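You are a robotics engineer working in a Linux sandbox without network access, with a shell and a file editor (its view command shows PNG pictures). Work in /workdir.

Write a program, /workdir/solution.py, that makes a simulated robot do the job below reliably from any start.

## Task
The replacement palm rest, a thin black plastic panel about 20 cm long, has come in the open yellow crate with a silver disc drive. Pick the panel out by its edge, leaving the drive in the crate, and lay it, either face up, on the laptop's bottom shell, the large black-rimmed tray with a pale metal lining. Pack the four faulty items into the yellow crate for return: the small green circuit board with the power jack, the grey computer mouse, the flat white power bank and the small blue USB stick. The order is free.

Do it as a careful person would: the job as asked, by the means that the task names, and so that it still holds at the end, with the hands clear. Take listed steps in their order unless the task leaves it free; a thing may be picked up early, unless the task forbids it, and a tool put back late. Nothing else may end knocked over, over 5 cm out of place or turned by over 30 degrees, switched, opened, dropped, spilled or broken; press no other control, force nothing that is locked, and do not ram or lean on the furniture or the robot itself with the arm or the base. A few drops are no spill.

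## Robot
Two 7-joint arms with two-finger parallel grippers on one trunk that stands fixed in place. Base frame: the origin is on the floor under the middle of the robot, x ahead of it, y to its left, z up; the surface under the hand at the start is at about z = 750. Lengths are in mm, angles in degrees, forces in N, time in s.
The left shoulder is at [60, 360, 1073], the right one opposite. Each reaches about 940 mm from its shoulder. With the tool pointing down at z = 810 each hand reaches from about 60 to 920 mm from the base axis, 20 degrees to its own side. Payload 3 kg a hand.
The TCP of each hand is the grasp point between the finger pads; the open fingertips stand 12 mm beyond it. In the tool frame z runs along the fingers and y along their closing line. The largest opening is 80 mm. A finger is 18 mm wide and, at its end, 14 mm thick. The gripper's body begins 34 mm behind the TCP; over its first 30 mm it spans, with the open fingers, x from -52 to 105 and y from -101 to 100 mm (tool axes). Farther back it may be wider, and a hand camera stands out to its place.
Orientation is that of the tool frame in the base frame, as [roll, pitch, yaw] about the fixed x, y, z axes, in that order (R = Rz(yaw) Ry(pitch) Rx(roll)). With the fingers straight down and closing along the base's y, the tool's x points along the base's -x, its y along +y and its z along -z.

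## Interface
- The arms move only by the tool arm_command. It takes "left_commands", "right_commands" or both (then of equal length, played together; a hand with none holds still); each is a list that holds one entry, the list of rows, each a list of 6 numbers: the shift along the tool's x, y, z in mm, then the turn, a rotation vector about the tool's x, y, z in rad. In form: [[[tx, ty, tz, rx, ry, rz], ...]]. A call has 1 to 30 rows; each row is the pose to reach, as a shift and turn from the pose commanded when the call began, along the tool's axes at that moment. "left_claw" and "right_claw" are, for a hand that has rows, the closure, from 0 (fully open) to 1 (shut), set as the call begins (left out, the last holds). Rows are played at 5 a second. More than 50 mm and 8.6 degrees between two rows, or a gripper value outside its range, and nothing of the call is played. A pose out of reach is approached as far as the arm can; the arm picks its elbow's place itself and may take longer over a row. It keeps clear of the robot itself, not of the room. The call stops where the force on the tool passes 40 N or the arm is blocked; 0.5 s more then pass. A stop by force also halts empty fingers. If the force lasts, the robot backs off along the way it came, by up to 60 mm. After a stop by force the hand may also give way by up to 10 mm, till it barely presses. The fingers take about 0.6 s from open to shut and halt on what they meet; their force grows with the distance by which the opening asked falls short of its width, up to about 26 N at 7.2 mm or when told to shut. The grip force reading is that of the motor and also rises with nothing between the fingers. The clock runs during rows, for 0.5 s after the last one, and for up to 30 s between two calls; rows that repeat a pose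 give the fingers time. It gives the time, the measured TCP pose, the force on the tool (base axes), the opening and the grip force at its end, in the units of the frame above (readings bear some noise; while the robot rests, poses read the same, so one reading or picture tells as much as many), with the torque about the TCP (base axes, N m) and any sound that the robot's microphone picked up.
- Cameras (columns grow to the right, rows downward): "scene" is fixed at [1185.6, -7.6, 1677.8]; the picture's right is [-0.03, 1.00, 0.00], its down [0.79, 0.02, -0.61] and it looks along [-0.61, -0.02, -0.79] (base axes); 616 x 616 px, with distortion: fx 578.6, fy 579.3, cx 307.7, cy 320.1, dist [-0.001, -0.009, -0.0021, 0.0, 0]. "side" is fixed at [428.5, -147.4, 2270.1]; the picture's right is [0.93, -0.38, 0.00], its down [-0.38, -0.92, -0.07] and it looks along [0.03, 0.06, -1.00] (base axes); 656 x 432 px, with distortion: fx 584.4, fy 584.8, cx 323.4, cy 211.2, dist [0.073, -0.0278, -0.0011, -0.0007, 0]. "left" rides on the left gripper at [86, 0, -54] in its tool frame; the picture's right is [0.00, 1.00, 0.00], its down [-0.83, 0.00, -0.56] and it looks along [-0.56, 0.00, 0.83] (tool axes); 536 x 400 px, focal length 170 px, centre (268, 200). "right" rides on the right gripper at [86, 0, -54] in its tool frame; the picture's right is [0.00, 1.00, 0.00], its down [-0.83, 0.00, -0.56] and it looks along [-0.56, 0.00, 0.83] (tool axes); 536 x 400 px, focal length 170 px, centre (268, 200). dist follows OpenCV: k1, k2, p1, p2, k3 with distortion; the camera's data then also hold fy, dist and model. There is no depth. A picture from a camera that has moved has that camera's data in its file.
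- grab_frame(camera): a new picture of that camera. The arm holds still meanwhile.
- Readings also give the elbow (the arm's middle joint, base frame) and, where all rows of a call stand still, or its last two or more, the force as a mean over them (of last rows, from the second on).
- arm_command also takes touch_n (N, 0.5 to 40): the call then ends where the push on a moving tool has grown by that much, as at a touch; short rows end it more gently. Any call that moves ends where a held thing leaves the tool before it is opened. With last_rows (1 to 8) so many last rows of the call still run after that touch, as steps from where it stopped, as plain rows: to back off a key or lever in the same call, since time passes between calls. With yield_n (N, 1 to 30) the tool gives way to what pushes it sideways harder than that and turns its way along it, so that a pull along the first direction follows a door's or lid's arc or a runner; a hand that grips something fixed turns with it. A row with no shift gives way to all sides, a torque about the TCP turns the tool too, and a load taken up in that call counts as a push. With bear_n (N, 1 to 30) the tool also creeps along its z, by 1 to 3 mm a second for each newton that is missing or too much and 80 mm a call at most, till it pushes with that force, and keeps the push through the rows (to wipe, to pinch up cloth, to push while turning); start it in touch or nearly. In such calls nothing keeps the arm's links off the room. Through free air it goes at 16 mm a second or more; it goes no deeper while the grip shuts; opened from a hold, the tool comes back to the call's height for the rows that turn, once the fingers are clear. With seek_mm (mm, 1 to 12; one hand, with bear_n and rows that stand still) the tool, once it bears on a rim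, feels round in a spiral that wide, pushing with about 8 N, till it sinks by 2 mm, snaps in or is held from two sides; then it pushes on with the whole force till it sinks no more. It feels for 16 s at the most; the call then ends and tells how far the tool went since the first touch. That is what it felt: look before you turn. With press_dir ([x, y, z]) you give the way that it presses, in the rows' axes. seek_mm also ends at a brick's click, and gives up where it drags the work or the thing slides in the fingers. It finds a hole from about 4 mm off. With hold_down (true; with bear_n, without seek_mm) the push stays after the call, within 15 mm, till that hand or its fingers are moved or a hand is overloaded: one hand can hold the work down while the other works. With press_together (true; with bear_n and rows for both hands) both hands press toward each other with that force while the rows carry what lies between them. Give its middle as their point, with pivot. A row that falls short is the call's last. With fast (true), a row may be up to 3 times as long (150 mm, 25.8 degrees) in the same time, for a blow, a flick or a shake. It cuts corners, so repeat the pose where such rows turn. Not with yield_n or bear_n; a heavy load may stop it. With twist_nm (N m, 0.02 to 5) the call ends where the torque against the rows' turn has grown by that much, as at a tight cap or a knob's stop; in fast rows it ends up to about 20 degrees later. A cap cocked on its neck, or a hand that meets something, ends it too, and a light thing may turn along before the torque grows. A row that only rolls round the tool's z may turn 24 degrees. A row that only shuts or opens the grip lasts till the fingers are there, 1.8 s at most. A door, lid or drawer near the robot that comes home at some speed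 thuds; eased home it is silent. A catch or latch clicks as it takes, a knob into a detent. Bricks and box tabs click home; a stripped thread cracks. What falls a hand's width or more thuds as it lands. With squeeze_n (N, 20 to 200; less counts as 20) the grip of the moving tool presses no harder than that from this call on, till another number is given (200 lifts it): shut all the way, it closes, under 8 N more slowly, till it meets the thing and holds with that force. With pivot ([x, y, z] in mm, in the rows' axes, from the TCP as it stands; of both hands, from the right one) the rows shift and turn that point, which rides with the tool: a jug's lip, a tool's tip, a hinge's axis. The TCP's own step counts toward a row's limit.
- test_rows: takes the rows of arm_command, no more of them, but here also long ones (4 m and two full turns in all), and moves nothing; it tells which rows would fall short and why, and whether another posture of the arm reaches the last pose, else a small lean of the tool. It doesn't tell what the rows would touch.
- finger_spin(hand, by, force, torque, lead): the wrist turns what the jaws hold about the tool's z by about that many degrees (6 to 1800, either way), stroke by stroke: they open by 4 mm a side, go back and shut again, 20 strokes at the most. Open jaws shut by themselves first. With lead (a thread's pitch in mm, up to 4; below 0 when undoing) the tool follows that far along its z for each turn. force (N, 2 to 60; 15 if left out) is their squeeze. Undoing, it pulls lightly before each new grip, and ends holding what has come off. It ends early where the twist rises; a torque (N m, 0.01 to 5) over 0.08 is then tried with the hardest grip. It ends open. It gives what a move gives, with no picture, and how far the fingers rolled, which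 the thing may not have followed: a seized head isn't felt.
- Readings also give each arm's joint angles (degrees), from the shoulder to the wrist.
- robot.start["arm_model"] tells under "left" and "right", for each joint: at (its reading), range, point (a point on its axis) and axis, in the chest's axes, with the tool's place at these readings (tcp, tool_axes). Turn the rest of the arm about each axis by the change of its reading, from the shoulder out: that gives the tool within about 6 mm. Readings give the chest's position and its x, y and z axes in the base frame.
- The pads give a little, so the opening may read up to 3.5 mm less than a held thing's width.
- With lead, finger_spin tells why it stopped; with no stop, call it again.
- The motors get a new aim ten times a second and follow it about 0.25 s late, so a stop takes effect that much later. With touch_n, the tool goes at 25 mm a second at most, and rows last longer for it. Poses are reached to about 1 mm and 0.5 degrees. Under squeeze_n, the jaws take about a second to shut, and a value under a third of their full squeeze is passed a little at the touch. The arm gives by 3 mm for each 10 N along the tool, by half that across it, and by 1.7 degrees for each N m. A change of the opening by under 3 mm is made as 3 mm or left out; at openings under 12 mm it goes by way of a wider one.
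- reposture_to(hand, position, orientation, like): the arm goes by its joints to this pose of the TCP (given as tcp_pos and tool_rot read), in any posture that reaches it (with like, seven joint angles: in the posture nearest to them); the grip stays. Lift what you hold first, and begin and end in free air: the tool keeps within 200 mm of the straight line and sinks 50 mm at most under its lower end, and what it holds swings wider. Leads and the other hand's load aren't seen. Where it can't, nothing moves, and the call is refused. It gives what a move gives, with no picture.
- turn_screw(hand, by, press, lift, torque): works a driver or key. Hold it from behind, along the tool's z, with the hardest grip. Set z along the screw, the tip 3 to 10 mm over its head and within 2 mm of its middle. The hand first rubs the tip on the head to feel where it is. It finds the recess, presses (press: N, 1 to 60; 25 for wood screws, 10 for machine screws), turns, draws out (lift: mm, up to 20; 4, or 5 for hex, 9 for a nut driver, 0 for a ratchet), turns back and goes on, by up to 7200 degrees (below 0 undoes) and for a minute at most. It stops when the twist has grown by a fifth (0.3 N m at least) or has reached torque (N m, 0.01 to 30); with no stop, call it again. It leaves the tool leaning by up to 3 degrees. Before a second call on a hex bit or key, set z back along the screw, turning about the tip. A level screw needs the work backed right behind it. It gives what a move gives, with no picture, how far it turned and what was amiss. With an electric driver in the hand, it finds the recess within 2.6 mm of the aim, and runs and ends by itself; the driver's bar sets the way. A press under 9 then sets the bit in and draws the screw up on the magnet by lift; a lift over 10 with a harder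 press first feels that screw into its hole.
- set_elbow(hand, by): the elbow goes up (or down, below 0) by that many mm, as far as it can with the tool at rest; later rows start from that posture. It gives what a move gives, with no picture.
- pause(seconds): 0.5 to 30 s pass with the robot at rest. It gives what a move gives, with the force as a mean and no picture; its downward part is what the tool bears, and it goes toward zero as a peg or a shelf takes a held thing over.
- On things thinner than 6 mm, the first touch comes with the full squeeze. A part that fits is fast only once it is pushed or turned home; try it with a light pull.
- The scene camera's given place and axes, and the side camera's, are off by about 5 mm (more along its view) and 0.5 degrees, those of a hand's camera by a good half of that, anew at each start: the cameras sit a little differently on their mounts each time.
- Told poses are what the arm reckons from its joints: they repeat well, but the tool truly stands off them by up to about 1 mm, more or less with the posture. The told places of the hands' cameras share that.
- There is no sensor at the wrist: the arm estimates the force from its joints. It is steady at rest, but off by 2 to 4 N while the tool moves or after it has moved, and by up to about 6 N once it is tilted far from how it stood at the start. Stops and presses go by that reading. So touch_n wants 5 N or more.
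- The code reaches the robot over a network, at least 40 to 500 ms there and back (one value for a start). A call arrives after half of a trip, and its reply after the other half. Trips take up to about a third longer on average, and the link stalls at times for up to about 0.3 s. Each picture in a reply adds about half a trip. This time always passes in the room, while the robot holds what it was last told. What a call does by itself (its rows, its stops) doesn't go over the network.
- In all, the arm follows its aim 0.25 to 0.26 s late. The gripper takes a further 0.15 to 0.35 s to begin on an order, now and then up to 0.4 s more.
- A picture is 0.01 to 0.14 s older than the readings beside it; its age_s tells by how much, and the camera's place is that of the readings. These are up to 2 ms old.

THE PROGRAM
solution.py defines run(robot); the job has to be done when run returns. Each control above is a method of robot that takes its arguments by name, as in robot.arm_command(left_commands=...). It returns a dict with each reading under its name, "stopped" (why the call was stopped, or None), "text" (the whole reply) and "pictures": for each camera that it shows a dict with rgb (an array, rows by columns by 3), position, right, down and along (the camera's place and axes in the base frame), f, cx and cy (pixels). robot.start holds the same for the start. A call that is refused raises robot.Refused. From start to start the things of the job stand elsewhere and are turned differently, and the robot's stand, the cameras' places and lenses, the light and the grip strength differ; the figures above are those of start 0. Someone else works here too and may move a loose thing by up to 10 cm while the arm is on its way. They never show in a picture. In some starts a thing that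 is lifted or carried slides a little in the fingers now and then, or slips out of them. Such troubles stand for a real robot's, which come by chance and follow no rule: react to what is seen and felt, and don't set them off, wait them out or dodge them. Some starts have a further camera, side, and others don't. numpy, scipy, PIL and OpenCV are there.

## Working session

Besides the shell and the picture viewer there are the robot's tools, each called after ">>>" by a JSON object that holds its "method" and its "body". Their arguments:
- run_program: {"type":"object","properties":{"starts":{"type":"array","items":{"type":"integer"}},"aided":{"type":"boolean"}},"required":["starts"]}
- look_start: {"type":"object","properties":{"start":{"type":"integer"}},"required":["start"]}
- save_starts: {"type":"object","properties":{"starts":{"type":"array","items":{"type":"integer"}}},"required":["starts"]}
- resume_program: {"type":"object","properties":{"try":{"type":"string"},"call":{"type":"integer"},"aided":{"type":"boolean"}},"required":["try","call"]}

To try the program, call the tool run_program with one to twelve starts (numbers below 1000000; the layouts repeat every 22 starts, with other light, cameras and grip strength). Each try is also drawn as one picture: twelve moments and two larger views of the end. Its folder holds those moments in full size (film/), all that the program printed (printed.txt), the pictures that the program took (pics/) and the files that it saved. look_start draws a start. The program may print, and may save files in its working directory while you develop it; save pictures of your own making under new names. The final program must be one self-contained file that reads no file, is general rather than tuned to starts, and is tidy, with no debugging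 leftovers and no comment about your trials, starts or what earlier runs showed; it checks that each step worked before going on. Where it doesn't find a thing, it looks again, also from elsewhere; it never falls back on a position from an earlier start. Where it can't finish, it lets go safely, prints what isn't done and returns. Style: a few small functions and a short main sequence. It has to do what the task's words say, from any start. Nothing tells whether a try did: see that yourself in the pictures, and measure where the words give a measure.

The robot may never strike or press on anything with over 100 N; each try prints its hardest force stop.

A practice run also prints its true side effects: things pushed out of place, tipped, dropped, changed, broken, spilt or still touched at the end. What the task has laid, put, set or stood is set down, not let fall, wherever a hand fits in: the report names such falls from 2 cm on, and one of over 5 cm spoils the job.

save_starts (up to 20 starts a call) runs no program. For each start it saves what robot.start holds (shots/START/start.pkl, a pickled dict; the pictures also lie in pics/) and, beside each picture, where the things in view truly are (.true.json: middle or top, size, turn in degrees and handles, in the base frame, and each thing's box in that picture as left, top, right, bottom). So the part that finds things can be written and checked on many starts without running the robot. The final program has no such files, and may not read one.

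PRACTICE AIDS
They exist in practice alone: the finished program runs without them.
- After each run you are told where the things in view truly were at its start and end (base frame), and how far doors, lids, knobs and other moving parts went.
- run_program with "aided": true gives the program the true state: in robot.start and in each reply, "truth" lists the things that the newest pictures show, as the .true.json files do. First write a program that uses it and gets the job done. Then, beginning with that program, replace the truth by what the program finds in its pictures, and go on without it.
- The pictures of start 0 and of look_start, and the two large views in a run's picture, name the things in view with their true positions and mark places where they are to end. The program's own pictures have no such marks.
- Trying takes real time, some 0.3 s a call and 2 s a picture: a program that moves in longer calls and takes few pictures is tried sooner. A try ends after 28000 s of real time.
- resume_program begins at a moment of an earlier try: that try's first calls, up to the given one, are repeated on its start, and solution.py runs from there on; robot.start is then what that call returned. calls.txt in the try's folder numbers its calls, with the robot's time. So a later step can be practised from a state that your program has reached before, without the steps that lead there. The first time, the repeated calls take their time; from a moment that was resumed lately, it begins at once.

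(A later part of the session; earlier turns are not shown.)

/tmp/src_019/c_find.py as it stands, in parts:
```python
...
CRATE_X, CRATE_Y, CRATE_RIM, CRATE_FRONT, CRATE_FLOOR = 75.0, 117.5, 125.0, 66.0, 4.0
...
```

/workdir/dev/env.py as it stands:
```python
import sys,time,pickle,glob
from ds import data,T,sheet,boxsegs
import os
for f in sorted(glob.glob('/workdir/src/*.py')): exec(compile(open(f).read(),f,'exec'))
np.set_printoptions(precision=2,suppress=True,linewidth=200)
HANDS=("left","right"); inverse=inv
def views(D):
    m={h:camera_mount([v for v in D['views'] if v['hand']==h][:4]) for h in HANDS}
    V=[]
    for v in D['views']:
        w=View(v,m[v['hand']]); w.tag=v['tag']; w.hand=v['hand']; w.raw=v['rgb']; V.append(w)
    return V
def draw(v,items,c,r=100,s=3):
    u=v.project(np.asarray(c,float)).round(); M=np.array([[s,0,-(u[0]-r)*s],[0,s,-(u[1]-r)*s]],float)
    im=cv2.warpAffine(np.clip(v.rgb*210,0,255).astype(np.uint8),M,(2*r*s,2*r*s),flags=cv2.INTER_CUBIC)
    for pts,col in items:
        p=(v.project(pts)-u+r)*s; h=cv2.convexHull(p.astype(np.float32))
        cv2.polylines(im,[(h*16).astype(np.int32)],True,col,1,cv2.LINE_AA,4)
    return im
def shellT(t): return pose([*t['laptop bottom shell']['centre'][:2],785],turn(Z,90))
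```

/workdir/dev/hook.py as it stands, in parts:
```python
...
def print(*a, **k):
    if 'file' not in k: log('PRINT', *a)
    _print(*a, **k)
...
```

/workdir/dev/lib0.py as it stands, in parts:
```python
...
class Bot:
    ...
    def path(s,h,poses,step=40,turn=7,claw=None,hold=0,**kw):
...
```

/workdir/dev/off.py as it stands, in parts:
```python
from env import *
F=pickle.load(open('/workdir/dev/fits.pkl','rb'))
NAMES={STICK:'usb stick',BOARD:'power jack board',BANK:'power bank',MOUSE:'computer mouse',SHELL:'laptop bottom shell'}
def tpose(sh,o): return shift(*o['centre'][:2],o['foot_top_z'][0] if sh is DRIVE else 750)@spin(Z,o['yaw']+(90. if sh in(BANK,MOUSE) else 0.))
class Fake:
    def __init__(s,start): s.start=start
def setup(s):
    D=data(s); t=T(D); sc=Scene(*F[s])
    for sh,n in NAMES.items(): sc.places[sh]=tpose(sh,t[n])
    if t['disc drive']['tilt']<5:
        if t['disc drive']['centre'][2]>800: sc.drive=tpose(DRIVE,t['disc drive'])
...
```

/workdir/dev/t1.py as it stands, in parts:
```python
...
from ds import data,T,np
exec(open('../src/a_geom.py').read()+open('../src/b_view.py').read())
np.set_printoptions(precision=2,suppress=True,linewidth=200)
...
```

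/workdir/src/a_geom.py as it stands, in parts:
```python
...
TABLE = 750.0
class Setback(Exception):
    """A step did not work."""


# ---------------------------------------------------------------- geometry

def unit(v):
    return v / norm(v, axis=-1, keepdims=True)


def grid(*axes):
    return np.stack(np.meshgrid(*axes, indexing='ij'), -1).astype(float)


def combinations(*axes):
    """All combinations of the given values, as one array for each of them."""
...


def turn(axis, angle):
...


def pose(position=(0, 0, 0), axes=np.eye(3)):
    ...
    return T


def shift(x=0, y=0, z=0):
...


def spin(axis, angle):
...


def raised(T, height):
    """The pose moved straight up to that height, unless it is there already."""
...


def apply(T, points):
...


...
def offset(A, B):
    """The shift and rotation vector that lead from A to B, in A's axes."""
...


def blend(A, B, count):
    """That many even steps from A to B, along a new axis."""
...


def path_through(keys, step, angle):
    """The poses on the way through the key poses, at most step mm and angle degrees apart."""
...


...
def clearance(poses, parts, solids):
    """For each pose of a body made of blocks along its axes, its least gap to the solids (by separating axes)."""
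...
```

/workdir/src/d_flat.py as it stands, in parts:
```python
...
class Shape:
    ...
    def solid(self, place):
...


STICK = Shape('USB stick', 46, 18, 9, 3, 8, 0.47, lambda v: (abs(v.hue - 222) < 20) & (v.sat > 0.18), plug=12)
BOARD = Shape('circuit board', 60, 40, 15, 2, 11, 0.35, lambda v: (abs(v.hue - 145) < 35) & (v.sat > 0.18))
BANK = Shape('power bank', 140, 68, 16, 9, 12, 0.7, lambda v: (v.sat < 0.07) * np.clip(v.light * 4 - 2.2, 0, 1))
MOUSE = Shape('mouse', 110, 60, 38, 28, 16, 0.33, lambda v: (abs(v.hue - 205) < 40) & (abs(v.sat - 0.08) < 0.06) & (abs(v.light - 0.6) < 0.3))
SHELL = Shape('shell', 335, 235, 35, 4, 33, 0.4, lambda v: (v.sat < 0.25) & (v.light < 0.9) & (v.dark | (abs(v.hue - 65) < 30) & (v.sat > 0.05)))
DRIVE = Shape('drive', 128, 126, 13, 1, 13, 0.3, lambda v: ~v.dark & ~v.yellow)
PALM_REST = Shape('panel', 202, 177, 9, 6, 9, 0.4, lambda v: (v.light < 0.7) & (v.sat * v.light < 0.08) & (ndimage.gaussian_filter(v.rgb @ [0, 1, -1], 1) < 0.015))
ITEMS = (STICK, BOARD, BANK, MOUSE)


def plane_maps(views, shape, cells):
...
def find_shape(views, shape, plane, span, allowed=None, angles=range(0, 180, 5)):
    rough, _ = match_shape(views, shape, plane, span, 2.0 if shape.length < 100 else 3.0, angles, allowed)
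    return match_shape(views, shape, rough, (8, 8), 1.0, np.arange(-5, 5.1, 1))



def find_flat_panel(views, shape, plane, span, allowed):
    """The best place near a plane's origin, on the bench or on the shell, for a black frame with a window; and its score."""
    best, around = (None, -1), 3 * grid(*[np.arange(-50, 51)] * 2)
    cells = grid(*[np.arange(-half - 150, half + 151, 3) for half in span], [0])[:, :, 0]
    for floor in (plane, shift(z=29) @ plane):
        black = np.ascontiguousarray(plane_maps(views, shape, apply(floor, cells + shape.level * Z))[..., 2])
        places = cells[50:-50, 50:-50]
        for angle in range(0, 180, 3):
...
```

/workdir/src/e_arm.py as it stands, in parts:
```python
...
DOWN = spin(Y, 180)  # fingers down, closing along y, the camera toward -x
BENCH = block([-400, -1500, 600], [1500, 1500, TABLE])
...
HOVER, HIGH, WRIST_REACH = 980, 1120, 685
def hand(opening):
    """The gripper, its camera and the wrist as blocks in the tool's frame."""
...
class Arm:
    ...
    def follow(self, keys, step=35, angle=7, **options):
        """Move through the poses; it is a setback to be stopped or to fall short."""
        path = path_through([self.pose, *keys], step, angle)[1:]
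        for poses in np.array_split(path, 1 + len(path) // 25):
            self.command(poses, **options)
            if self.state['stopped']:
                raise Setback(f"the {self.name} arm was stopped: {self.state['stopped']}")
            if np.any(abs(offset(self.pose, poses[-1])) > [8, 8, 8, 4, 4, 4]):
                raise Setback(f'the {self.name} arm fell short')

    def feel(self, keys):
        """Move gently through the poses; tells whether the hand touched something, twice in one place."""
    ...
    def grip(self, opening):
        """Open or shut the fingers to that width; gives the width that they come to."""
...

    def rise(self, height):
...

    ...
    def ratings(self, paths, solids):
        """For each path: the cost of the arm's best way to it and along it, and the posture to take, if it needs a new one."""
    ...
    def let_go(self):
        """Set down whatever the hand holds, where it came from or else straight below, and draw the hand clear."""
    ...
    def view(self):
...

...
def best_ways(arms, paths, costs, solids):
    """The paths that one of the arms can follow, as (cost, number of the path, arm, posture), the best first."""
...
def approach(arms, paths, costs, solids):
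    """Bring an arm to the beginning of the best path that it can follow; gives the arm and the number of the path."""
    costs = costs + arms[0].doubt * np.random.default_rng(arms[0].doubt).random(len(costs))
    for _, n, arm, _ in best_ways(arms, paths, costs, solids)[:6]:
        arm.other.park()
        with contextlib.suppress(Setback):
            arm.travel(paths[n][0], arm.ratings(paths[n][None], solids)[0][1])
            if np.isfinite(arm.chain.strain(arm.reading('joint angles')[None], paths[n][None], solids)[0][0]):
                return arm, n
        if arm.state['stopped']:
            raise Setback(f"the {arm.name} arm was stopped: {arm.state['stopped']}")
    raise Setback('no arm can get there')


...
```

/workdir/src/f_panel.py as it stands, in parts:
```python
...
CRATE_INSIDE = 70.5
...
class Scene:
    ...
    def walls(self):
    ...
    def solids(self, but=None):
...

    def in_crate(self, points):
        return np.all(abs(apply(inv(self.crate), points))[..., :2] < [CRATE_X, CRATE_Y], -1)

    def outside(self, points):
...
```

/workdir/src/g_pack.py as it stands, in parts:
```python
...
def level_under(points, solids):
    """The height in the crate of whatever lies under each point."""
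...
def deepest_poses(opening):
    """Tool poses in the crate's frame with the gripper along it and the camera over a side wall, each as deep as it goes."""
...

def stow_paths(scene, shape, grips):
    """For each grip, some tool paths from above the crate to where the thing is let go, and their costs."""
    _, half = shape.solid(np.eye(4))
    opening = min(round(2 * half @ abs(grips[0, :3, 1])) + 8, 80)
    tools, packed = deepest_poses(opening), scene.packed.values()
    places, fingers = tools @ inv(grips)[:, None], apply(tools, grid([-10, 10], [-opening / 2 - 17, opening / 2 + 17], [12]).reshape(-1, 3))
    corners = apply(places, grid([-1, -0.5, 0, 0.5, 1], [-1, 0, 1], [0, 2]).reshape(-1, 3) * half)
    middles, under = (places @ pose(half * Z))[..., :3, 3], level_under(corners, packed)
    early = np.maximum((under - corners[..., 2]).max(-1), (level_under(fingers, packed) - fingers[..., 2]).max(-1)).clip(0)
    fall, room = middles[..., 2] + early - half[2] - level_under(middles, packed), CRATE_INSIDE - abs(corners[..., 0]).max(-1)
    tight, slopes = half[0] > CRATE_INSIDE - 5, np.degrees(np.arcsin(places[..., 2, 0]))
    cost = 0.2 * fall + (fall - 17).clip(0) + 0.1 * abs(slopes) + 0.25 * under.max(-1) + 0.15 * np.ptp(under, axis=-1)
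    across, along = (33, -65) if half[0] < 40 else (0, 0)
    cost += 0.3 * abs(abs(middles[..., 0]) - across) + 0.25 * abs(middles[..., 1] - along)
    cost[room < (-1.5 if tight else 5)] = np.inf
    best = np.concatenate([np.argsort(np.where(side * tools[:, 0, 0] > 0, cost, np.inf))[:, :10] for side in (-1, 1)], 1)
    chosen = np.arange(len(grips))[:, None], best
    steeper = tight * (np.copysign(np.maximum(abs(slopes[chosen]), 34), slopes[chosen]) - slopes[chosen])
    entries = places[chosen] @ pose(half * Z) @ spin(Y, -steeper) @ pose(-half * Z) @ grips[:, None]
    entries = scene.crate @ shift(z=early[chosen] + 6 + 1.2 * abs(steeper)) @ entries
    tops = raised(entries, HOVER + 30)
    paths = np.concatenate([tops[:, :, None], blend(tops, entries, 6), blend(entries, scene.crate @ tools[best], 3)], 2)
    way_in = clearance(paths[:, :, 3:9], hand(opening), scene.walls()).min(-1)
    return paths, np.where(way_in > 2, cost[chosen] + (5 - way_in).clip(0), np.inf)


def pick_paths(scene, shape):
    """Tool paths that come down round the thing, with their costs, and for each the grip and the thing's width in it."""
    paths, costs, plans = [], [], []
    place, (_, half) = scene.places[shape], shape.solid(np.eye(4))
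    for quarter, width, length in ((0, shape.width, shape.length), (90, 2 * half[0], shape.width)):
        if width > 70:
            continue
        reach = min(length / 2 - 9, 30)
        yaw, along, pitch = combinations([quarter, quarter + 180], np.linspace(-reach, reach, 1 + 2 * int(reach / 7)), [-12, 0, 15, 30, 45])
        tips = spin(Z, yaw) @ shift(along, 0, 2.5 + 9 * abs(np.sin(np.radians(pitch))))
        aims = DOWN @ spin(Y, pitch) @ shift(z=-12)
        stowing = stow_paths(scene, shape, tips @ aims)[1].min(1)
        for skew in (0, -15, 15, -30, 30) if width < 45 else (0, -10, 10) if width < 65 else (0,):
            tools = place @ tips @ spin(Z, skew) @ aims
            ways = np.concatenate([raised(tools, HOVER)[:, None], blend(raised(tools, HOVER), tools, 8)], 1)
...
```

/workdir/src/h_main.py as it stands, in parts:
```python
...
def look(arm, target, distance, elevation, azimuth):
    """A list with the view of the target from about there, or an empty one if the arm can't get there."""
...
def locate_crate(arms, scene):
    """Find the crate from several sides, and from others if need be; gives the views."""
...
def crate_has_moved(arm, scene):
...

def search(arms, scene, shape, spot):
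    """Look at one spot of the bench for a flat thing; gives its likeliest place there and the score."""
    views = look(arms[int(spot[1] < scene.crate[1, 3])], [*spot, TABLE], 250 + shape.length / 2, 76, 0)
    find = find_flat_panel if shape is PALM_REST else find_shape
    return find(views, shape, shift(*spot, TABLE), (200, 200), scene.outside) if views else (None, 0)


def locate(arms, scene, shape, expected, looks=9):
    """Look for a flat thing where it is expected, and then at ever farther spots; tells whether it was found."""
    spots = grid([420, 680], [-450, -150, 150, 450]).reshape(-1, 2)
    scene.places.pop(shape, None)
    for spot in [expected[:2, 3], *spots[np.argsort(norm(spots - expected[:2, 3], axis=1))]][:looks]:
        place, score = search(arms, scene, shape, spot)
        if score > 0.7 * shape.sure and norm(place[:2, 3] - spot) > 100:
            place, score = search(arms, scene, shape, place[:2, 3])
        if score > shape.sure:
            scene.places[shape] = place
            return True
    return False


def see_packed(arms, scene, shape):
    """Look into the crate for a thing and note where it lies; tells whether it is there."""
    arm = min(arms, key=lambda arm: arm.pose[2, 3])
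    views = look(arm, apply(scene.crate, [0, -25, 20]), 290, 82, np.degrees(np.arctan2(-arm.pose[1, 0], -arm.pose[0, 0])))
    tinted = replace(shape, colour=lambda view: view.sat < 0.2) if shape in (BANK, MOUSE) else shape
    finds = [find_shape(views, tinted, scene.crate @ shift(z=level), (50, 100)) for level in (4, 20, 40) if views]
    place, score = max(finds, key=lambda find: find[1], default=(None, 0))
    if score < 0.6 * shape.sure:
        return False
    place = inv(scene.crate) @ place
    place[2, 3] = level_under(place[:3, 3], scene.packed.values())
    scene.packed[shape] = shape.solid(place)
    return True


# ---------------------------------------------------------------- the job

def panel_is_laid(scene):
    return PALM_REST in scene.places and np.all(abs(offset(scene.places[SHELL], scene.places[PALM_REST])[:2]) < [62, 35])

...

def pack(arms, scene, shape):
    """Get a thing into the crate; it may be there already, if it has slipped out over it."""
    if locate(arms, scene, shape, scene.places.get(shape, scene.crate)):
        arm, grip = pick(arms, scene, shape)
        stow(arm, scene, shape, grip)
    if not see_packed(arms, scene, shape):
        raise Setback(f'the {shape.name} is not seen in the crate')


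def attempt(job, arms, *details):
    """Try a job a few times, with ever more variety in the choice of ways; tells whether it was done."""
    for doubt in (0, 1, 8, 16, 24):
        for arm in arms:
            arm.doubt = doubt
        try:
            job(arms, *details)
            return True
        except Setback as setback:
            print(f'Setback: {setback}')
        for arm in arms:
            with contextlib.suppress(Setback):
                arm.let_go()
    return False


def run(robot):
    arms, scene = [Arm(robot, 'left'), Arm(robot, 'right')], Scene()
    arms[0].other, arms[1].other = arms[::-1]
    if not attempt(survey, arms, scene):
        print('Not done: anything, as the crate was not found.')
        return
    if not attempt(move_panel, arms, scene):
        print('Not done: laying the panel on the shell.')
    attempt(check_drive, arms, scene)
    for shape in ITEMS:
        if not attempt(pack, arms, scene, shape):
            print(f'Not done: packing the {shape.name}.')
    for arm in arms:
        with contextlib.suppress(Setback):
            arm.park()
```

```bash
cd /workdir; cp -r src /tmp/src_020; cat dev/t14.py; python - <<'E'
import re
def sub(f,a,b):
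    s=open(f).read(); assert s.count(a)==1,(f,a,s.count(a)); open(f,'w').write(s.replace(a,b))
sub('src/a_geom.py','''    """A step did not work."""
''','''    """A step did not work."""


class NoWay(Setback):
    """Neither arm can do a step as things stand."""


class Slip(Setback):
    """A thing has left the fingers."""
''')
sub('src/d_flat.py','(abs(v.light - 0.6) < 0.3))','(abs(v.light - 0.66) < 0.24))')
sub('src/d_flat.py','''ITEMS = (STICK, BOARD, BANK, MOUSE)
''','''ITEMS = (STICK, BOARD, BANK, MOUSE)
ON_ITS_SIDE = {STICK: replace(STICK, width=9, height=18, level=14), MOUSE: replace(MOUSE, width=34, height=62, radius=16, level=30)}
''')
sub('src/d_flat.py','''np.arange(-5, 5.1, 1))



''','''np.arange(-5, 5.1, 1))


def find_lying(views, shape, plane, span, allowed=None):
    """The likeliest place of a thing that lies flat or on its side; with the score and the shape that it has there."""
    lies = [shape, ON_ITS_SIDE[shape]] if shape in ON_ITS_SIDE else [shape]
    find = find_flat_panel if shape is PALM_REST else find_shape
    return max(((*find(views, lie, plane, span, allowed), lie) for lie in lies), key=lambda found: found[1])


''')
sub('src/e_arm.py','''                raise Setback(f"the {self.name} arm was stopped: {self.state['stopped']}")
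            if np.any''','''                kind = Slip if 'left the tool' in self.state['stopped'] else Setback
                raise kind(f"the {self.name} arm was stopped: {self.state['stopped']}")
            if np.any''')
sub('src/e_arm.py',"raise Setback('no arm can get there')","raise NoWay('no arm can get there')")
sub('src/f_panel.py','''    def in_crate(self, points):''','''    def gap(self, points):
        """How far each point is from the crate's walls, as seen from above."""
        return np.min([norm((abs(apply(inv(T), points)) - half)[..., :2].clip(0), axis=-1) for T, half in self.walls()], 0)

    def in_crate(self, points):''')
s=open('src/g_pack.py').read()
head=s[:s.index('def stow_paths')]
open('src/g_pack.py','w').write(head+'''def stow_paths(scene, shape, grips):
    """For each grip, the best tool path down into the crate with the camera over either side wall; and their costs."""
    _, half = shape.solid(np.eye(4))
    opening = min(round(2 * half @ abs(grips[0, :3, 1])) + 8, 80)
    tools, packed = deepest_poses(opening), scene.packed.values()
    places, fingers = tools @ inv(grips)[:, None], apply(tools, grid([-10, 10], [-opening / 2 - 17, opening / 2 + 17], [12]).reshape(-1, 3))
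    corners = apply(places, grid([-1, -0.5, 0, 0.5, 1], [-1, 0, 1], [0, 2]).reshape(-1, 3) * half)
    middles, under = (places @ pose(half * Z))[..., :3, 3], level_under(corners, packed)
    early = np.maximum((under - corners[..., 2]).max(-1), (level_under(fingers, packed) - fingers[..., 2]).max(-1)).clip(0)
    fall, room = middles[..., 2] + early - half[2] - level_under(middles, packed), CRATE_INSIDE - abs(corners[..., 0]).max(-1)
    tight, slopes = half[0] > CRATE_INSIDE - 5, np.degrees(np.arcsin(places[..., 2, 0]))
    cost = 0.2 * fall + (fall - 17).clip(0) + 0.1 * abs(slopes) + 0.25 * under.max(-1) + 0.15 * np.ptp(under, axis=-1)
    across, along = (33, -65) if half[0] < 40 else (0, 0)
    cost += 0.3 * abs(abs(middles[..., 0]) - across) + 0.25 * abs(middles[..., 1] - along)
    cost[room < (-1.5 if tight else 5)] = np.inf
    best = np.stack([np.argsort(np.where(side * tools[:, 0, 0] > 0, cost, np.inf))[:, :10] for side in (-1, 1)], 1)
    chosen = np.arange(len(grips))[:, None, None], best
    steeper = tight * (np.copysign(np.maximum(abs(slopes[chosen]), 34), slopes[chosen]) - slopes[chosen])
    entries = places[chosen] @ pose(half * Z) @ spin(Y, -steeper) @ pose(-half * Z) @ grips[:, None, None]
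    entries = scene.crate @ shift(z=early[chosen] + 6 + 1.2 * abs(steeper)) @ entries
    paths = np.concatenate([blend(raised(entries, HOVER), entries, 6), blend(entries, scene.crate @ tools[best], 3)], -3)
    way_in = clearance(paths[..., 2:8, :, :], hand(opening), scene.walls()).min(-1)
    cost = np.where(way_in > 2, cost[chosen] + (5 - way_in).clip(0), np.inf)
    return paths[(*np.indices(cost.shape[:2]), cost.argmin(-1))][:, :, 3:], cost.min(-1)


def carry_paths(scene, shape, starts, ends, grips):
    """Tool paths from one place to above another that hold the thing no higher than need be to pass the others and the crate's rim."""
    tools = np.concatenate([starts[:, None], blend(starts, ends, 14)], 1)
    lowest = apply(tools @ inv(grips)[:, None], grid([-1, 1], [-1, 1], [0]).reshape(-1, 3) * shape.solid(np.eye(4))[1])[..., 2].min(-1)
    wanted = np.interp(scene.gap(tools[..., :3, 3]), [125, 200], [TABLE + CRATE_RIM + 22, TABLE + 55])
    return shift(z=wanted - np.minimum(lowest, tools[..., 2, 3] - 15)) @ tools


def pack_paths(scene, shape):
    """Tool paths that come down round the thing, carry it and lower it into the crate; their costs; and its width in each grip."""
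    paths, costs, widths = [], [], []
    place, (_, half) = scene.places[shape], shape.solid(np.eye(4))
    for quarter, width, length in ((0, shape.width, shape.length), (90, 2 * half[0], shape.width)):
        if width > 70:
            continue
        reach = np.clip(length / 2 - 9, 0, 30)
        yaw, along, pitch = combinations([quarter, quarter + 180], np.linspace(-reach, reach, 1 + 2 * int(reach / 7)), [-12, 0, 15, 30, 45])
        tips = spin(Z, yaw) @ shift(along, 0, max(2.5, shape.height - 41) + 9 * abs(np.sin(np.radians(pitch))))
        aims = DOWN @ spin(Y, pitch) @ shift(z=-12)
        stows, stowing = stow_paths(scene, shape, tips @ aims)
        for skew in (0, -15, 15, -30, 30) if width < 45 and length < 70 else (0, -10, 10) if width < 65 else (0,):
            tools = place @ tips @ spin(Z, skew) @ aims
            ways = np.concatenate([raised(tools, HOVER)[:, None], blend(raised(tools, HOVER), tools, 8)], 1)
            parts = hand(min(width + 30, 80))
            room = np.minimum(clearance(ways, parts, scene.solids(but=shape)[1:]).min(1), 3 * clearance(tools, parts, [shape.solid(place)]) + (width > 45) * abs(skew))
            cost = 0.12 * abs(pitch) + 0.1 * abs(along) + 0.3 * abs(skew) + 0.08 * quarter + (15 - room).clip(0)
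            cost[(room < 3) | (clearance(tools, parts, [BENCH]) < 2)] = np.inf
            for side in (0, 1):
                carries = carry_paths(scene, shape, tools, stows[:, side, 0], tips @ aims)
                paths += list(np.concatenate([ways, blend(tools, carries[:, 0], 3)[:, :2], carries, stows[:, side]], 1))
                costs += list(cost + stowing[:, side] + 0.02 * norm(offset(tools, stows[:, side, 0])[:, 3:], axis=1))
                widths += [width] * len(tools)
    return paths, costs, widths


def pick(arms, scene, shape):
    """Grip a thing on the bench; gives the arm and its path from there into the crate."""
    paths, costs, widths = pack_paths(scene, shape)
    arm, n = approach(arms, paths, costs, scene.solids())
    tool, width, play = paths[n][8], widths[n], 10 + 0.4 * shape.height
    arm.follow([shift(z=min(shape.height, 45) + 15) @ tool], 25)
    place, score = find_shape([arm.view()], shape, scene.places[shape], (play, 12), angles=(-5, 0, 5))
    if arm.doubt < 2 and (score < 0.3 * shape.sure or np.any(abs(offset(place, scene.places[shape])) > [play, 7, 1, 1, 1, 8])):
        raise Setback(f'the {shape.name} has moved')
    if width < 50:
        arm.grip(width + 30)
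    if arm.feel([tool]) and arm.pose[2, 3] > tool[2, 3] + 3:
        raise Setback(f'the fingers came down on something beside the {shape.name}')
    arm.source = tool
    if not max(width - 16, 5) < arm.grip(0) < width + 10:
        raise Setback(f'the fingers missed the {shape.name}')
    return arm, paths[n][11:]


def stow(arm, scene, shape, path):
    """Carry the held thing over the crate, lower it until it rests or the hand goes no deeper, and let it go."""
    held, (above, entry, end) = arm.width, path[[14, -4, -1]]
    arm.follow(path[:15], 30, 8)
    if arm.doubt < 2 and crate_has_moved(arm, scene):
        raise Setback('the crate has moved')
    arm.feel([entry, end])
    if arm.pose[2, 3] > TABLE + CRATE_RIM - 25:
        raise Setback(f'the {shape.name} caught on the way into the crate')
    if arm.width < min(held - 8, held / 2):
        raise Slip(f'the {shape.name} slipped out')
    del scene.places[shape]
    arm.grip(min(arm.width + 10, 80))
    arm.follow([shift(z=10) @ arm.pose, raised(shift(z=10) @ entry, arm.pose[2, 3] + 10), raised(above, HOVER + 30)], 20, 5)
    arm.grip(80)


def drag_paths(scene, shape):
    """Tool paths that set the shut fingers on top of the thing and draw it along the bench into the open; and their costs."""
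    place, others = scene.places[shape], scene.solids(but=shape)[1:]
    heading, far = combinations(range(0, 360, 15), [50, 80, 110, 140])
    moves = pose(far[:, None] * turn(Z, heading)[:, :, 0])
    ends, sweep = (moves @ place)[:, :3, 3], clearance(blend(place, moves @ place, 6), [shape.solid(np.eye(4))], others)
    cost = (130 - scene.gap(ends)).clip(0) + 0.5 * (50 - sweep[:, -1]) + 2 * (5 - sweep).clip(0).sum(1) + 0.1 * far
    cost[abs(ends[:, 0] - 450) > max(abs(place[0, 3] - 450) + 5, 70)] = np.inf
    along, across, yaw, pitch = combinations([-0.25, 0, 0.25], [-0.2, 0, 0.2], range(0, 360, 30), [-15, 0, 30, 55])
    tips = place @ shift(along * shape.length, across * shape.width, shape.height)
    tools = tips @ spin(Z, yaw) @ DOWN @ spin(Y, pitch) @ shift(9 * np.sign(pitch), 0, -12)
    paths, costs = [], []
    for n in np.argsort(cost)[:3]:
        ways = np.concatenate([raised(tools, HOVER)[:, None], blend(raised(tools, HOVER), tools, 8), blend(tools, moves[n] @ tools, 5)], 1)
        room = clearance(ways, hand(0), [BENCH, *others]).min(1)
        paths += list(ways)
        costs += list(np.where(room > 2, 0.2 * cost[n] + 20 * abs(along) + 30 * abs(across) + 0.08 * abs(pitch) + (8 - room).clip(0), np.inf))
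    return paths, costs


def drag(arms, scene, shape):
    """Draw a thing that the hand can't get round away from what is in the way."""
    paths, costs = drag_paths(scene, shape)
    arm, n = approach(arms, paths, costs, scene.solids())
    start, arm.source = paths[n][8], None
    move = paths[n][-1] @ inv(start)
    arm.grip(0)
    arm.follow([shift(z=20) @ start], 25)
    if arm.feel([shift(z=-0.6 * shape.height) @ start]):
        arm.follow([arm.pose, move @ arm.pose], 8, bear_n=9, press_dir=(-Z @ start[:3, :3]).tolist())
        scene.places[shape] = move @ scene.places[shape]
    arm.rise(HOVER)
    arm.grip(80)
''')
E
```

```text
from off import *
for s in (map(int,sys.argv[1:]) if sys.argv[1:] else range(44,66)):
    t,sc,arms=setup(s)
    if s%22 not in (1,10,15,16,19): sc.places.pop(DRIVE,None); sc.packed[DRIVE]=DRIVE.solid(shift(z=4))
    print('layout',s%22)
    for sh in ITEMS:
        t0=time.time(); paths,costs,plans=pick_paths(sc,sh); t1=time.time()
        arm=arms[0] if sc.places[sh][1,3]>sc.crate[1,3] else arms[1]
        W=best_ways(arms,paths,costs,sc.solids())
        if not W: print('  ',sh.name,'NONE',min(costs)); continue
        c,n,arm,q=W[0]; g,w=plans[n]
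        P,K=stow_paths(sc,sh,g[None]); W2=best_ways([arm],list(P[0]),K[0],sc.solids())
        o='   %-9s %.1f/%.1f w%d grip x %3.0f pitch %3.0f %s t %.1f %.1f'%(sh.name[:7]+' '+arm.name[0],c,costs[n],w,(inv(g)[0,3]),np.degrees(np.arcsin(g[2,0])),'R' if q is not None else '',t1-t0,time.time()-t1)
        if W2:
            c2,m,_,q2=W2[0]; L=inv(sc.crate)@P[0,m,-1]; I=L@inv(g)
            o+=' | %.1f/%.1f tool %s pitch %.0f item %s tilt %.0f %s'%(c2,K[0,m],L[:3,3].round(),np.degrees(np.arcsin(L[2,0])),I[:3,3].round(),np.degrees(np.arccos(min(1,I[2,2]))),'R' if q2 is not None else '')
            lv=level_under(apply(I,grid([-1,0,1],[-1,0,1],[0]).reshape(-1,3)*sh.solid(I)[1]),sc.packed.values()).max()
            sc.packed[sh]=sh.solid(shift(*I[:2,3],lv)@spin(Z,np.degrees(np.arctan2(I[1,0],I[0,0]))))
        print(o,flush=True); del sc.places[sh]
```

```bash
cd /workdir; python - <<'E'
def sub(f,a,b):
    s=open(f).read(); assert s.count(a)==1,(f,a,s.count(a)); open(f,'w').write(s.replace(a,b))
f='src/h_main.py'
s=open(f).read()
a,b=s.index('def search('),s.index('# ---------------------------------------------------------------- the job')
s=s[:a]+'''def search(arms, scene, shape, spot):
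    """Look at one spot of the bench for a flat thing; gives its likeliest place there, the score and its shape."""
    views = look(arms[int(spot[1] < scene.crate[1, 3])], [*spot, TABLE], 250 + shape.length / 2, 76, 0)
    limit = scene.places[SHELL][0, 3] - 30 if shape in ITEMS and SHELL in scene.places else np.inf
    if not views:
        return None, 0, shape
    return find_lying(views, shape, shift(*spot, TABLE), (200, 200), lambda points: scene.outside(points) & (points[..., 0] < limit))


def locate(arms, scene, shape, expected, looks=9):
    """Look for a flat thing where it was or is expected, and then at ever farther spots; gives the shape it is found in, if any."""
    for lie in (shape, ON_ITS_SIDE.get(shape)):
        expected = scene.places.pop(lie, expected)
    spots = grid([420, 680], [-450, -150, 150, 450]).reshape(-1, 2)
    for spot in [expected[:2, 3], *spots[np.argsort(norm(spots - expected[:2, 3], axis=1))]][:looks]:
        place, score, lie = search(arms, scene, shape, spot)
        if score > 0.6 * shape.sure and norm(place[:2, 3] - spot) > (100 if lie is shape and score > 1.3 * shape.sure else 30):
            place, score, lie = search(arms, scene, shape, place[:2, 3])
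        if score > shape.sure:
            scene.places[lie] = place
            return lie
    return None


def see_packed(arms, scene, shape):
    """Look into the crate for a thing and note where it lies; tells whether it is there."""
    arm = min(arms, key=lambda arm: arm.pose[2, 3])
    views = look(arm, apply(scene.crate, [0, -25, 20]), 290, 82, np.degrees(np.arctan2(-arm.pose[1, 0], -arm.pose[0, 0])))
    for view in views:
        view.hue[view.sat < 0.2], view.sat[view.sat < 0.2] = 205, 0.04
    finds = [find_lying(views, shape, scene.crate @ shift(z=level), (50, 100)) for level in (4, 20, 40) if views]
    place, score, lie = max(finds, key=lambda find: find[1], default=(None, 0, shape))
    if score < 0.6 * shape.sure:
        return False
    place = inv(scene.crate) @ place
    place[2, 3] = level_under(place[:3, 3], scene.packed.values())
    scene.packed[shape] = lie.solid(place)
    return True


'''+s[b:]
a,b=s.index('def pack('),s.index('def run(')
s=s[:a]+'''def pack(arms, scene, shape):
    """Get a thing into the crate; it may be there already, if it has slipped out over it."""
    if arms[0].doubt:
        locate_crate([min(arms, key=lambda arm: arm.pose[2, 3])], scene)
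    if lie := locate(arms, scene, shape, scene.crate):
        try:
            arm, path = pick(arms, scene, lie)
        except NoWay:
            drag(arms, scene, lie)
            raise Setback(f'the {shape.name} had to be drawn into the open first')
        stow(arm, scene, lie, path)
    if not see_packed(arms, scene, shape):
        raise Setback(f'the {shape.name} is not seen in the crate')


def attempt(job, arms, *details):
    """Try a job several times, with ever more variety in the choice of ways; tells whether it was done."""
    doubts = [0, 1, 1, 1, 8, 16, 24]
    for _ in range(14):
        for arm in arms:
            arm.doubt = doubts[0]
        try:
            job(arms, *details)
            return True
        except Setback as setback:
            print(f'Setback: {setback}')
            doubts = doubts if isinstance(setback, Slip) else doubts[1:]
        for arm in arms:
            with contextlib.suppress(Setback):
                arm.let_go()
        if not doubts:
            break
    return False


'''+s[b:]
open(f,'w').write(s)
E
cat > dev/t14.py <<'E'
from off import *
for s in (map(int,sys.argv[1:]) if sys.argv[1:] else range(44,66)):
    t,sc,arms=setup(s)
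    if s%22 not in (1,10,15,16,19): sc.places.pop(DRIVE,None); sc.packed[DRIVE]=DRIVE.solid(shift(z=4))
    print('layout',s%22)
    for sh in ITEMS:
        t0=time.time(); paths,costs,widths=pack_paths(sc,sh); t1=time.time()
        W=best_ways(arms,paths,costs,sc.solids())
        if not W: print('  ',sh.name,'NONE',min(costs),'drag',len(best_ways(arms,*drag_paths(sc,sh),sc.solids()))); continue
        c,n,arm,q=W[0]; P=paths[n]; g=inv(sc.places[sh])@P[8]
        o='   %-9s %.0f/%.0f/%.0f w%d grip x %3.0f pitch %3.0f %s t %.1f %.1f'%(sh.name[:7]+' '+arm.name[0],c,costs[n],min(costs),widths[n],(inv(g)[0,3]),np.degrees(np.arcsin(g[2,0])),'R' if q is not None else ' ',t1-t0,time.time()-t1)
        L=inv(sc.crate)@P[-1]; I=L@inv(g)
        o+=' | turn %3.0f tool %s pitch %.0f tilt %.0f'%(norm(offset(P[8],P[-1])[3:]),L[:3,3].round(),np.degrees(np.arcsin(L[2,0])),np.degrees(np.arccos(min(1,I[2,2]))))
        o+=' room %.0f'%min(clearance(path_through(P[11:26],5,2),hand(widths[n]),sc.solids(but=sh)).min(),clearance(path_through(P[11:26],5,2)@inv(g),[sh.solid(np.eye(4))],sc.solids(but=sh)).min())
        lv=level_under(apply(I,grid([-1,0,1],[-1,0,1],[0]).reshape(-1,3)*sh.solid(I)[1]),sc.packed.values()).max()
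        sc.packed[sh]=sh.solid(shift(*I[:2,3],lv)@spin(Z,np.degrees(np.arctan2(I[1,0],I[0,0]))))
        print(o,flush=True); del sc.places[sh]
E
cd dev; (python t14.py $(seq 44 54) > /tmp/a.txt &  python t14.py $(seq 55 65) > /tmp/b.txt; wait); cat /tmp/a.txt /tmp/b.txt
```

```text
layout 0
   USB sti r 24/16/13 w18 grip x -14 pitch  -0   t 1.7 0.2 | turn  33 tool [ 40. -53.  44.] pitch 8 tilt 8 room 22
   circuit r 21/18/15 w40 grip x  -1 pitch  15   t 1.9 0.3 | turn  37 tool [ 32. -59.  44.] pitch 8 tilt 7 room 22
   power b l 21/15/13 w68 grip x -14 pitch -12   t 1.3 0.2 | turn  35 tool [-16.   1.  52.] pitch -0 tilt 12 room 22
   mouse r   27/15/11 w60 grip x  -8 pitch  15   t 0.7 1.1 | turn  17 tool [ 8.  1. 58.] pitch 16 tilt 1 room 22
layout 1
   USB sti l 18/16/15 w18 grip x   9 pitch  30   t 0.3 0.3 | turn  54 tool [-16. -65.  44.] pitch 8 tilt 22 room 22
   circuit r 34/28/25 w60 grip x -11 pitch  -0   t 0.6 0.2 | turn  38 tool [40. -5. 32.] pitch 24 tilt 24 room 22
   power b r 40/26/21 w68 grip x -21 pitch -12   t 0.7 0.2 | turn  47 tool [20.  1. 44.] pitch 8 tilt 20 room 22
   mouse r   55/44/11 w60 grip x  -4 pitch  30   t 0.7 1.7 | turn 122 tool [-4.  1. 66.] pitch 8 tilt 22 room 21
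layout 2
   USB sti l 24/17/14 w18 grip x  -1 pitch  15   t 0.4 0.3 | turn  95 tool [ 28. -53.  44.] pitch -0 tilt 15 room 22
   circuit l 26/17/15 w40 grip x   6 pitch  15   t 0.8 0.3 | turn  19 tool [ 24. -59.  44.] pitch 8 tilt 7 room 22
   power b l 36/28/14 w68 grip x -23 pitch  30   t 0.7 0.3 | turn  71 tool [16.  1. 48.] pitch 24 tilt 6 room 22
   mouse r   23/16/13 w60 grip x  -8 pitch  15   t 0.9 0.6 | turn  77 tool [-8.  1. 58.] pitch 16 tilt 1 room 22
layout 3
   USB sti l 19/17/17 w18 grip x   6 pitch  15   t 0.3 0.2 | turn  42 tool [-20. -53.  44.] pitch 8 tilt 7 room 22
   circuit l 19/18/15 w40 grip x  -8 pitch  15   t 0.7 0.2 | turn   5 tool [-36. -59.  48.] pitch 16 tilt 1 room 22
   power b l 32/16/14 w68 grip x -14 pitch -12   t 0.7 0.2 | turn 100 tool [-16.   1.  52.] pitch -0 tilt 12 room 22
   mouse r   20/15/12 w60 grip x  -8 pitch  15   t 0.8 0.3 | turn  32 tool [-8.  1. 58.] pitch 16 tilt 1 room 22
layout 4
   USB sti r 20/17/13 w18 grip x  -8 pitch  15   t 0.4 0.3 | turn  18 tool [ 32. -53.  48.] pitch 16 tilt 1 room 23
   circuit l 25/19/16 w40 grip x  -8 pitch  15   t 0.7 0.3 | turn  65 tool [ 36. -59.  48.] pitch 16 tilt 1 room 23
   power b l 58/46/14 w68 grip x  -6 pitch  45   t 0.6 0.6 | turn  66 tool [ 4.  1. 68.] pitch 16 tilt 29 room 22
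   mouse l   32/23/13 w60 grip x   0 pitch  -0   t 0.8 1.0 | turn  78 tool [-4.  1. 52.] pitch -0 tilt 0 room 22
layout 5
   USB sti l 22/18/18 w18 grip x   3 pitch  30   t 0.3 0.3 | turn  52 tool [-24. -59.  44.] pitch 8 tilt 22 room 22
   circuit r 22/19/16 w40 grip x  -8 pitch  15   t 0.7 0.3 | turn  84 tool [-36. -59.  48.] pitch 16 tilt 1 room 22
   power b r 24/15/13 w68 grip x -30 pitch  -0   t 0.6 0.2 | turn  21 tool [-28.   1.  38.] pitch 16 tilt 16 room 22
   mouse r   23/15/12 w60 grip x  -8 pitch  15   t 0.8 0.2 | turn  17 tool [-8.  1. 58.] pitch 16 tilt 1 room 22
layout 6
   USB sti l 26/14/14 w18 grip x  -0 pitch  -0   t 0.3 0.3 | turn  32 tool [-28. -53.  44.] pitch -0 tilt 0 room 22
   circuit r 33/26/24 w60 grip x   6 pitch  30   t 0.8 0.3 | turn  29 tool [ 20. -47.  44.] pitch 8 tilt 22 room 22
   power b l 35/25/19 w68 grip x -29 pitch  30   t 0.6 0.2 | turn  23 tool [-24.   1.  44.] pitch 16 tilt 14 room 22
   mouse l   26/13/12 w60 grip x -30 pitch  -0   t 1.0 1.1 | turn  25 tool [-32.   1.  44.] pitch -0 tilt 0 room 22
layout 7
   USB sti l 27/18/13 w18 grip x   3 pitch  30   t 0.4 0.5 | turn  48 tool [-24. -59.  44.] pitch 8 tilt 22 room 22
   circuit l 26/17/15 w40 grip x  -1 pitch  15   t 0.7 0.2 | turn  19 tool [-32. -59.  44.] pitch 8 tilt 7 room 22
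   power bank NONE 13.697527304845496 drag 22
   mouse NONE 10.81675451889536 drag 54
layout 8
   USB sti r 24/21/18 w18 grip x  -8 pitch  15   t 0.3 0.3 | turn  12 tool [-32. -53.  48.] pitch 16 tilt 1 room 22
   circuit r 22/18/13 w40 grip x  -8 pitch  15   t 0.8 0.2 | turn  13 tool [-36. -59.  48.] pitch 16 tilt 1 room 22
   power b l 26/21/13 w68 grip x -29 pitch  30   t 0.6 0.2 | turn 135 tool [24.  1. 44.] pitch 16 tilt 14 room 22
   mouse r   43/37/23 w60 grip x  -3 pitch  30   t 0.8 0.2 | turn  54 tool [ 4.  1. 66.] pitch 8 tilt 22 room 21
layout 9
   USB sti l 21/16/13 w18 grip x   6 pitch  15   t 0.3 0.2 | turn  18 tool [ 20. -53.  44.] pitch 8 tilt 7 room 22
   circuit r 21/19/15 w40 grip x -14 pitch  -0   t 0.7 0.3 | turn  30 tool [ 44. -59.  48.] pitch 16 tilt 16 room 34
   power b l 29/15/13 w68 grip x -14 pitch -12   t 0.8 0.2 | turn  12 tool [-16.   1.  52.] pitch 0 tilt 12 room 25
   mouse r   27/16/13 w60 grip x  -8 pitch  15   t 0.8 0.7 | turn  69 tool [ 8.  1. 58.] pitch 16 tilt 1 room 22
layout 10
   USB sti l 26/22/21 w18 grip x   9 pitch  30   t 0.3 0.2 | turn  65 tool [ 16. -65.  44.] pitch 8 tilt 22 room 22
   circuit r 18/12/12 w40 grip x   0 pitch  -0   t 0.6 0.3 | turn  11 tool [ 32. -59.  44.] pitch -0 tilt 0 room 22
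   power b r 32/20/15 w68 grip x -28 pitch -12   t 0.5 0.2 | turn  21 tool [28.  1. 44.] pitch 8 tilt 20 room 27
   mouse r   22/12/11 w60 grip x -30 pitch  15   t 0.7 0.3 | turn  42 tool [28.  1. 38.] pitch 16 tilt 1 room 22
layout 11
   USB sti l 26/21/19 w18 grip x   3 pitch  30   t 1.7 0.3 | turn  28 tool [-24. -59.  44.] pitch 8 tilt 22 room 22
   circuit r 34/23/16 w40 grip x   3 pitch  30   t 2.0 2.1 | turn  73 tool [ 24. -59.  48.] pitch 16 tilt 14 room 22
   power b r 25/16/14 w68 grip x -30 pitch  -0   t 1.3 0.2 | turn  89 tool [28.  1. 38.] pitch 16 tilt 16 room 22
   mouse l   30/20/13 w60 grip x   8 pitch -12   t 0.8 2.0 | turn  72 tool [ 4.  1. 66.] pitch 8 tilt 20 room 22
layout 12
   USB sti l 19/17/13 w18 grip x   6 pitch  15   t 0.3 0.3 | turn  48 tool [ 20. -53.  44.] pitch 8 tilt 7 room 22
   circuit l 21/18/16 w40 grip x  -1 pitch  15   t 0.9 0.3 | turn  78 tool [ 32. -59.  44.] pitch 8 tilt 7 room 22
   power b l 35/27/13 w68 grip x -23 pitch  30   t 0.7 0.4 | turn  40 tool [16.  1. 48.] pitch 24 tilt 6 room 22
   mouse r   25/17/12 w60 grip x  -8 pitch  15   t 1.0 0.6 | turn 159 tool [-8.  1. 58.] pitch 16 tilt 1 room 22
layout 13
   USB sti l 23/18/17 w18 grip x   3 pitch  30   t 0.3 0.3 | turn  57 tool [ 24. -59.  44.] pitch 8 tilt 22 room 22
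   circuit r 26/18/15 w40 grip x  -7 pitch  -0   t 0.8 0.2 | turn  29 tool [-40. -59.  44.] pitch 8 tilt 8 room 22
   power b l 42/30/13 w68 grip x -16 pitch  30   t 0.6 0.3 | turn  51 tool [12.  1. 58.] pitch 16 tilt 14 room 22
   mouse r   25/17/12 w60 grip x  -8 pitch  15   t 0.9 0.5 | turn 123 tool [-8.  1. 58.] pitch 16 tilt 1 room 22
layout 14
   USB sti r 22/17/13 w18 grip x  -8 pitch  15   t 0.3 0.3 | turn  32 tool [-32. -53.  48.] pitch 16 tilt 1 room 22
   circuit l 21/19/15 w40 grip x  -1 pitch  15   t 0.9 0.2 | turn  43 tool [ 32. -59.  44.] pitch 8 tilt 7 room 22
   power b l 36/27/13 w68 grip x -23 pitch  30   t 0.6 0.4 | turn  12 tool [16.  1. 48.] pitch 24 tilt 6 room 22
   mouse l   26/15/12 w60 grip x -30 pitch  -0   t 0.9 0.9 | turn 125 tool [-32.   1.  44.] pitch -0 tilt 0 room 22
layout 15
   USB sti l 17/15/14 w18 grip x   9 pitch  30   t 0.2 0.3 | turn  22 tool [ 16. -65.  44.] pitch 8 tilt 22 room 22
   circuit r 24/18/13 w40 grip x -14 pitch  -0   t 0.7 0.3 | turn 133 tool [ 44. -59.  48.] pitch 16 tilt 16 room 37
   power b l 44/28/15 w68 grip x -29 pitch  30   t 0.5 0.3 | turn  54 tool [24.  1. 44.] pitch 16 tilt 14 room 22
   mouse r   68/44/17 w60 grip x  -4 pitch  30   t 0.7 0.3 | turn 135 tool [-4.  1. 66.] pitch 8 tilt 22 room 22
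layout 16
   USB sti l 18/15/14 w18 grip x   9 pitch  30   t 0.2 0.2 | turn  27 tool [-16. -65.  44.] pitch 8 tilt 22 room 22
   circuit r 20/16/16 w40 grip x   6 pitch  15   t 0.5 0.3 | turn  85 tool [-24. -59.  44.] pitch 8 tilt 7 room 22
   power b r 21/15/15 w68 grip x -30 pitch  -0   t 0.7 0.2 | turn  66 tool [-28.   1.  44.] pitch 8 tilt 8 room 22
   mouse r   14/12/10 w60 grip x -30 pitch  15   t 0.7 0.2 | turn  28 tool [-28.   1.  38.] pitch 16 tilt 1 room 22
layout 17
   USB sti r 37/31/27 w18 grip x  -6 pitch  45   t 0.4 0.3 | turn  41 tool [-28. -53.  48.] pitch 16 tilt 29 room 21
   circuit l 27/24/23 w40 grip x  -4 pitch  30   t 0.8 0.3 | turn  20 tool [-28. -59.  54.] pitch 24 tilt 6 room 22
   power b l 31/20/14 w68 grip x -29 pitch  30   t 0.6 0.2 | turn  85 tool [24.  1. 44.] pitch 16 tilt 14 room 22
   mouse r   30/15/12 w60 grip x  -8 pitch  15   t 0.9 1.6 | turn  46 tool [-8.  1. 58.] pitch 16 tilt 1 room 22
layout 18
   USB sti r 21/17/13 w18 grip x  -8 pitch  15   t 0.4 0.3 | turn  37 tool [-32. -53.  48.] pitch 16 tilt 1 room 22
   circuit r 20/18/14 w40 grip x  -8 pitch  15   t 0.7 0.3 | turn   4 tool [-36. -59.  48.] pitch 16 tilt 1 room 22
   power b l 25/15/14 w68 grip x -14 pitch -12   t 0.7 0.2 | turn  62 tool [16.  1. 52.] pitch 0 tilt 12 room 22
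   mouse r   19/15/12 w60 grip x  -8 pitch  15   t 0.7 0.3 | turn  40 tool [-8.  1. 58.] pitch 16 tilt 1 room 22
layout 19
   USB sti l 26/18/14 w18 grip x   0 pitch  -0   t 0.3 0.3 | turn  22 tool [-28. -65.  44.] pitch -0 tilt 0 room 22
   circuit l 21/15/12 w40 grip x   6 pitch  15   t 0.6 0.3 | turn  35 tool [-24. -59.  44.] pitch 8 tilt 7 room 22
   power b l 33/28/15 w68 grip x -29 pitch  30   t 0.6 0.2 | turn  16 tool [-24.   1.  44.] pitch 16 tilt 14 room 22
   mouse r   14/12/10 w60 grip x -30 pitch  15   t 0.8 0.2 | turn  13 tool [-28.   1.  38.] pitch 16 tilt 1 room 22
layout 20
   USB sti l 30/27/25 w18 grip x   2 pitch  30   t 0.3 0.3 | turn  28 tool [-24. -59.  44.] pitch 8 tilt 22 room 22
   circuit l 27/16/13 w40 grip x   1 pitch -12   t 0.8 0.5 | turn  49 tool [ 32. -59.  44.] pitch -0 tilt 12 room 22
   power b l 26/19/13 w68 grip x -29 pitch  30   t 0.6 0.2 | turn  46 tool [-24.   1.  44.] pitch 16 tilt 14 room 22
   mouse r   25/16/13 w60 grip x  -8 pitch  15   t 0.8 0.7 | turn  85 tool [-8.  1. 58.] pitch 16 tilt 1 room 22
layout 21
   USB sti l 21/18/13 w18 grip x   3 pitch  30   t 0.3 0.5 | turn  49 tool [-24. -59.  44.] pitch 8 tilt 22 room 22
   circuit l 26/20/15 w40 grip x  -4 pitch  30   t 0.8 0.5 | turn  35 tool [-28. -59.  54.] pitch 24 tilt 6 room 22
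   power b l 40/27/13 w68 grip x -29 pitch  30   t 0.6 0.4 | turn  15 tool [-24.   1.  50.] pitch 24 tilt 6 room 22
   mouse l   25/14/12 w60 grip x -22 pitch  -0   t 0.9 0.6 | turn  29 tool [-24.   1.  52.] pitch -0 tilt 0 room 22
```

```bash
cd /workdir/dev; cat > d.py <<'E'
from off import *
def ypr(T): return Rotation.from_matrix(T[:3,:3]).as_euler('xyz',degrees=True).round()
for s,shs in ((51,(BANK,MOUSE)),(45,(MOUSE,)),(48,(BANK,)),(59,(MOUSE,))):
    t,sc,arms=setup(s)
    if s%22 not in (1,10,15,16,19): sc.places.pop(DRIVE,None); sc.packed[DRIVE]=DRIVE.solid(shift(z=4))
    sc.places.pop(STICK); sc.places.pop(BOARD)
    print('layout',s%22,'crate',sc.crate[:2,3].round(),ypr(sc.crate)[2], arms[0].chain.low,arms[0].chain.high)
    for sh in shs:
        print(' ',sh.name,sc.places[sh][:2,3],ypr(sc.places[sh])[2])
        paths,costs,widths=pack_paths(sc,sh); P=np.array(paths); costs=np.array(costs); ok=np.isfinite(costs); P=P[ok]; costs=costs[ok]
        for arm in arms:
            out=[]
            for nm,sl in (('pick',slice(0,9)),('pick+lift',slice(0,12)),('+carry',slice(0,26)),('all',slice(0,32)),('stow',slice(25,32))):
                r=np.array([x[0] for x in arm.ratings(P[:,sl],sc.solids())]); out.append(f'{nm} {np.isfinite(r).sum()}/{len(r)} {(r+costs).min():.0f}')
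            print('    ',arm.name,' | '.join(out))
E
python d.py
```

```text
layout 7 crate [ 298. -130.] -2.0 [-164.  -99. -164.    6. -164.  -33. -209.] [164.  99. 164. 174. 164. 179. 119.]
  power bank [296. 521.] -72.0
     left pick 20/94 50 | pick+lift 20/94 51 | +carry 0/94 inf | all 0/94 inf | stow 94/94 19
     right pick 0/94 inf | pick+lift 0/94 inf | +carry 0/94 inf | all 0/94 inf | stow 8/94 43
  mouse [ 337. -522.] -59.0
     left pick 0/312 inf | pick+lift 0/312 inf | +carry 0/312 inf | all 0/312 inf | stow 312/312 13
     right pick 146/312 25 | pick+lift 146/312 26 | +carry 1/312 79 | all 0/312 inf | stow 46/312 24
layout 1 crate [ 399. -101.] -70.0 [-164.  -99. -164.    6. -164.  -33. -209.] [164.  99. 164. 174. 164. 179. 119.]
  mouse [ 328. -458.] -1.0
     left pick 0/312 inf | pick+lift 0/312 inf | +carry 0/312 inf | all 0/312 inf | stow 288/312 11
     right pick 74/312 29 | pick+lift 74/312 29 | +carry 38/312 32 | all 32/312 54 | stow 246/312 17
layout 4 crate [442. -77.] -163.0 [-164.  -99. -164.    6. -164.  -33. -209.] [164.  99. 164. 174. 164. 179. 119.]
  power bank [305. 483.] -103.0
     left pick 30/94 39 | pick+lift 30/94 39 | +carry 5/94 57 | all 5/94 58 | stow 94/94 16
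     right pick 10/94 69 | pick+lift 10/94 69 | +carry 4/94 76 | all 2/94 80 | stow 53/94 20
layout 15 crate [ 437. -190.] 179.0 [-164.  -99. -164.    6. -164.  -33. -209.] [164.  99. 164. 174. 164. 179. 119.]
  mouse [ 442. -394.] 35.0
     left pick 0/42 inf | pick+lift 0/42 inf | +carry 0/42 inf | all 0/42 inf | stow 42/42 16
     right pick 8/42 72 | pick+lift 6/42 80 | +carry 3/42 83 | all 3/42 83 | stow 30/42 22
```

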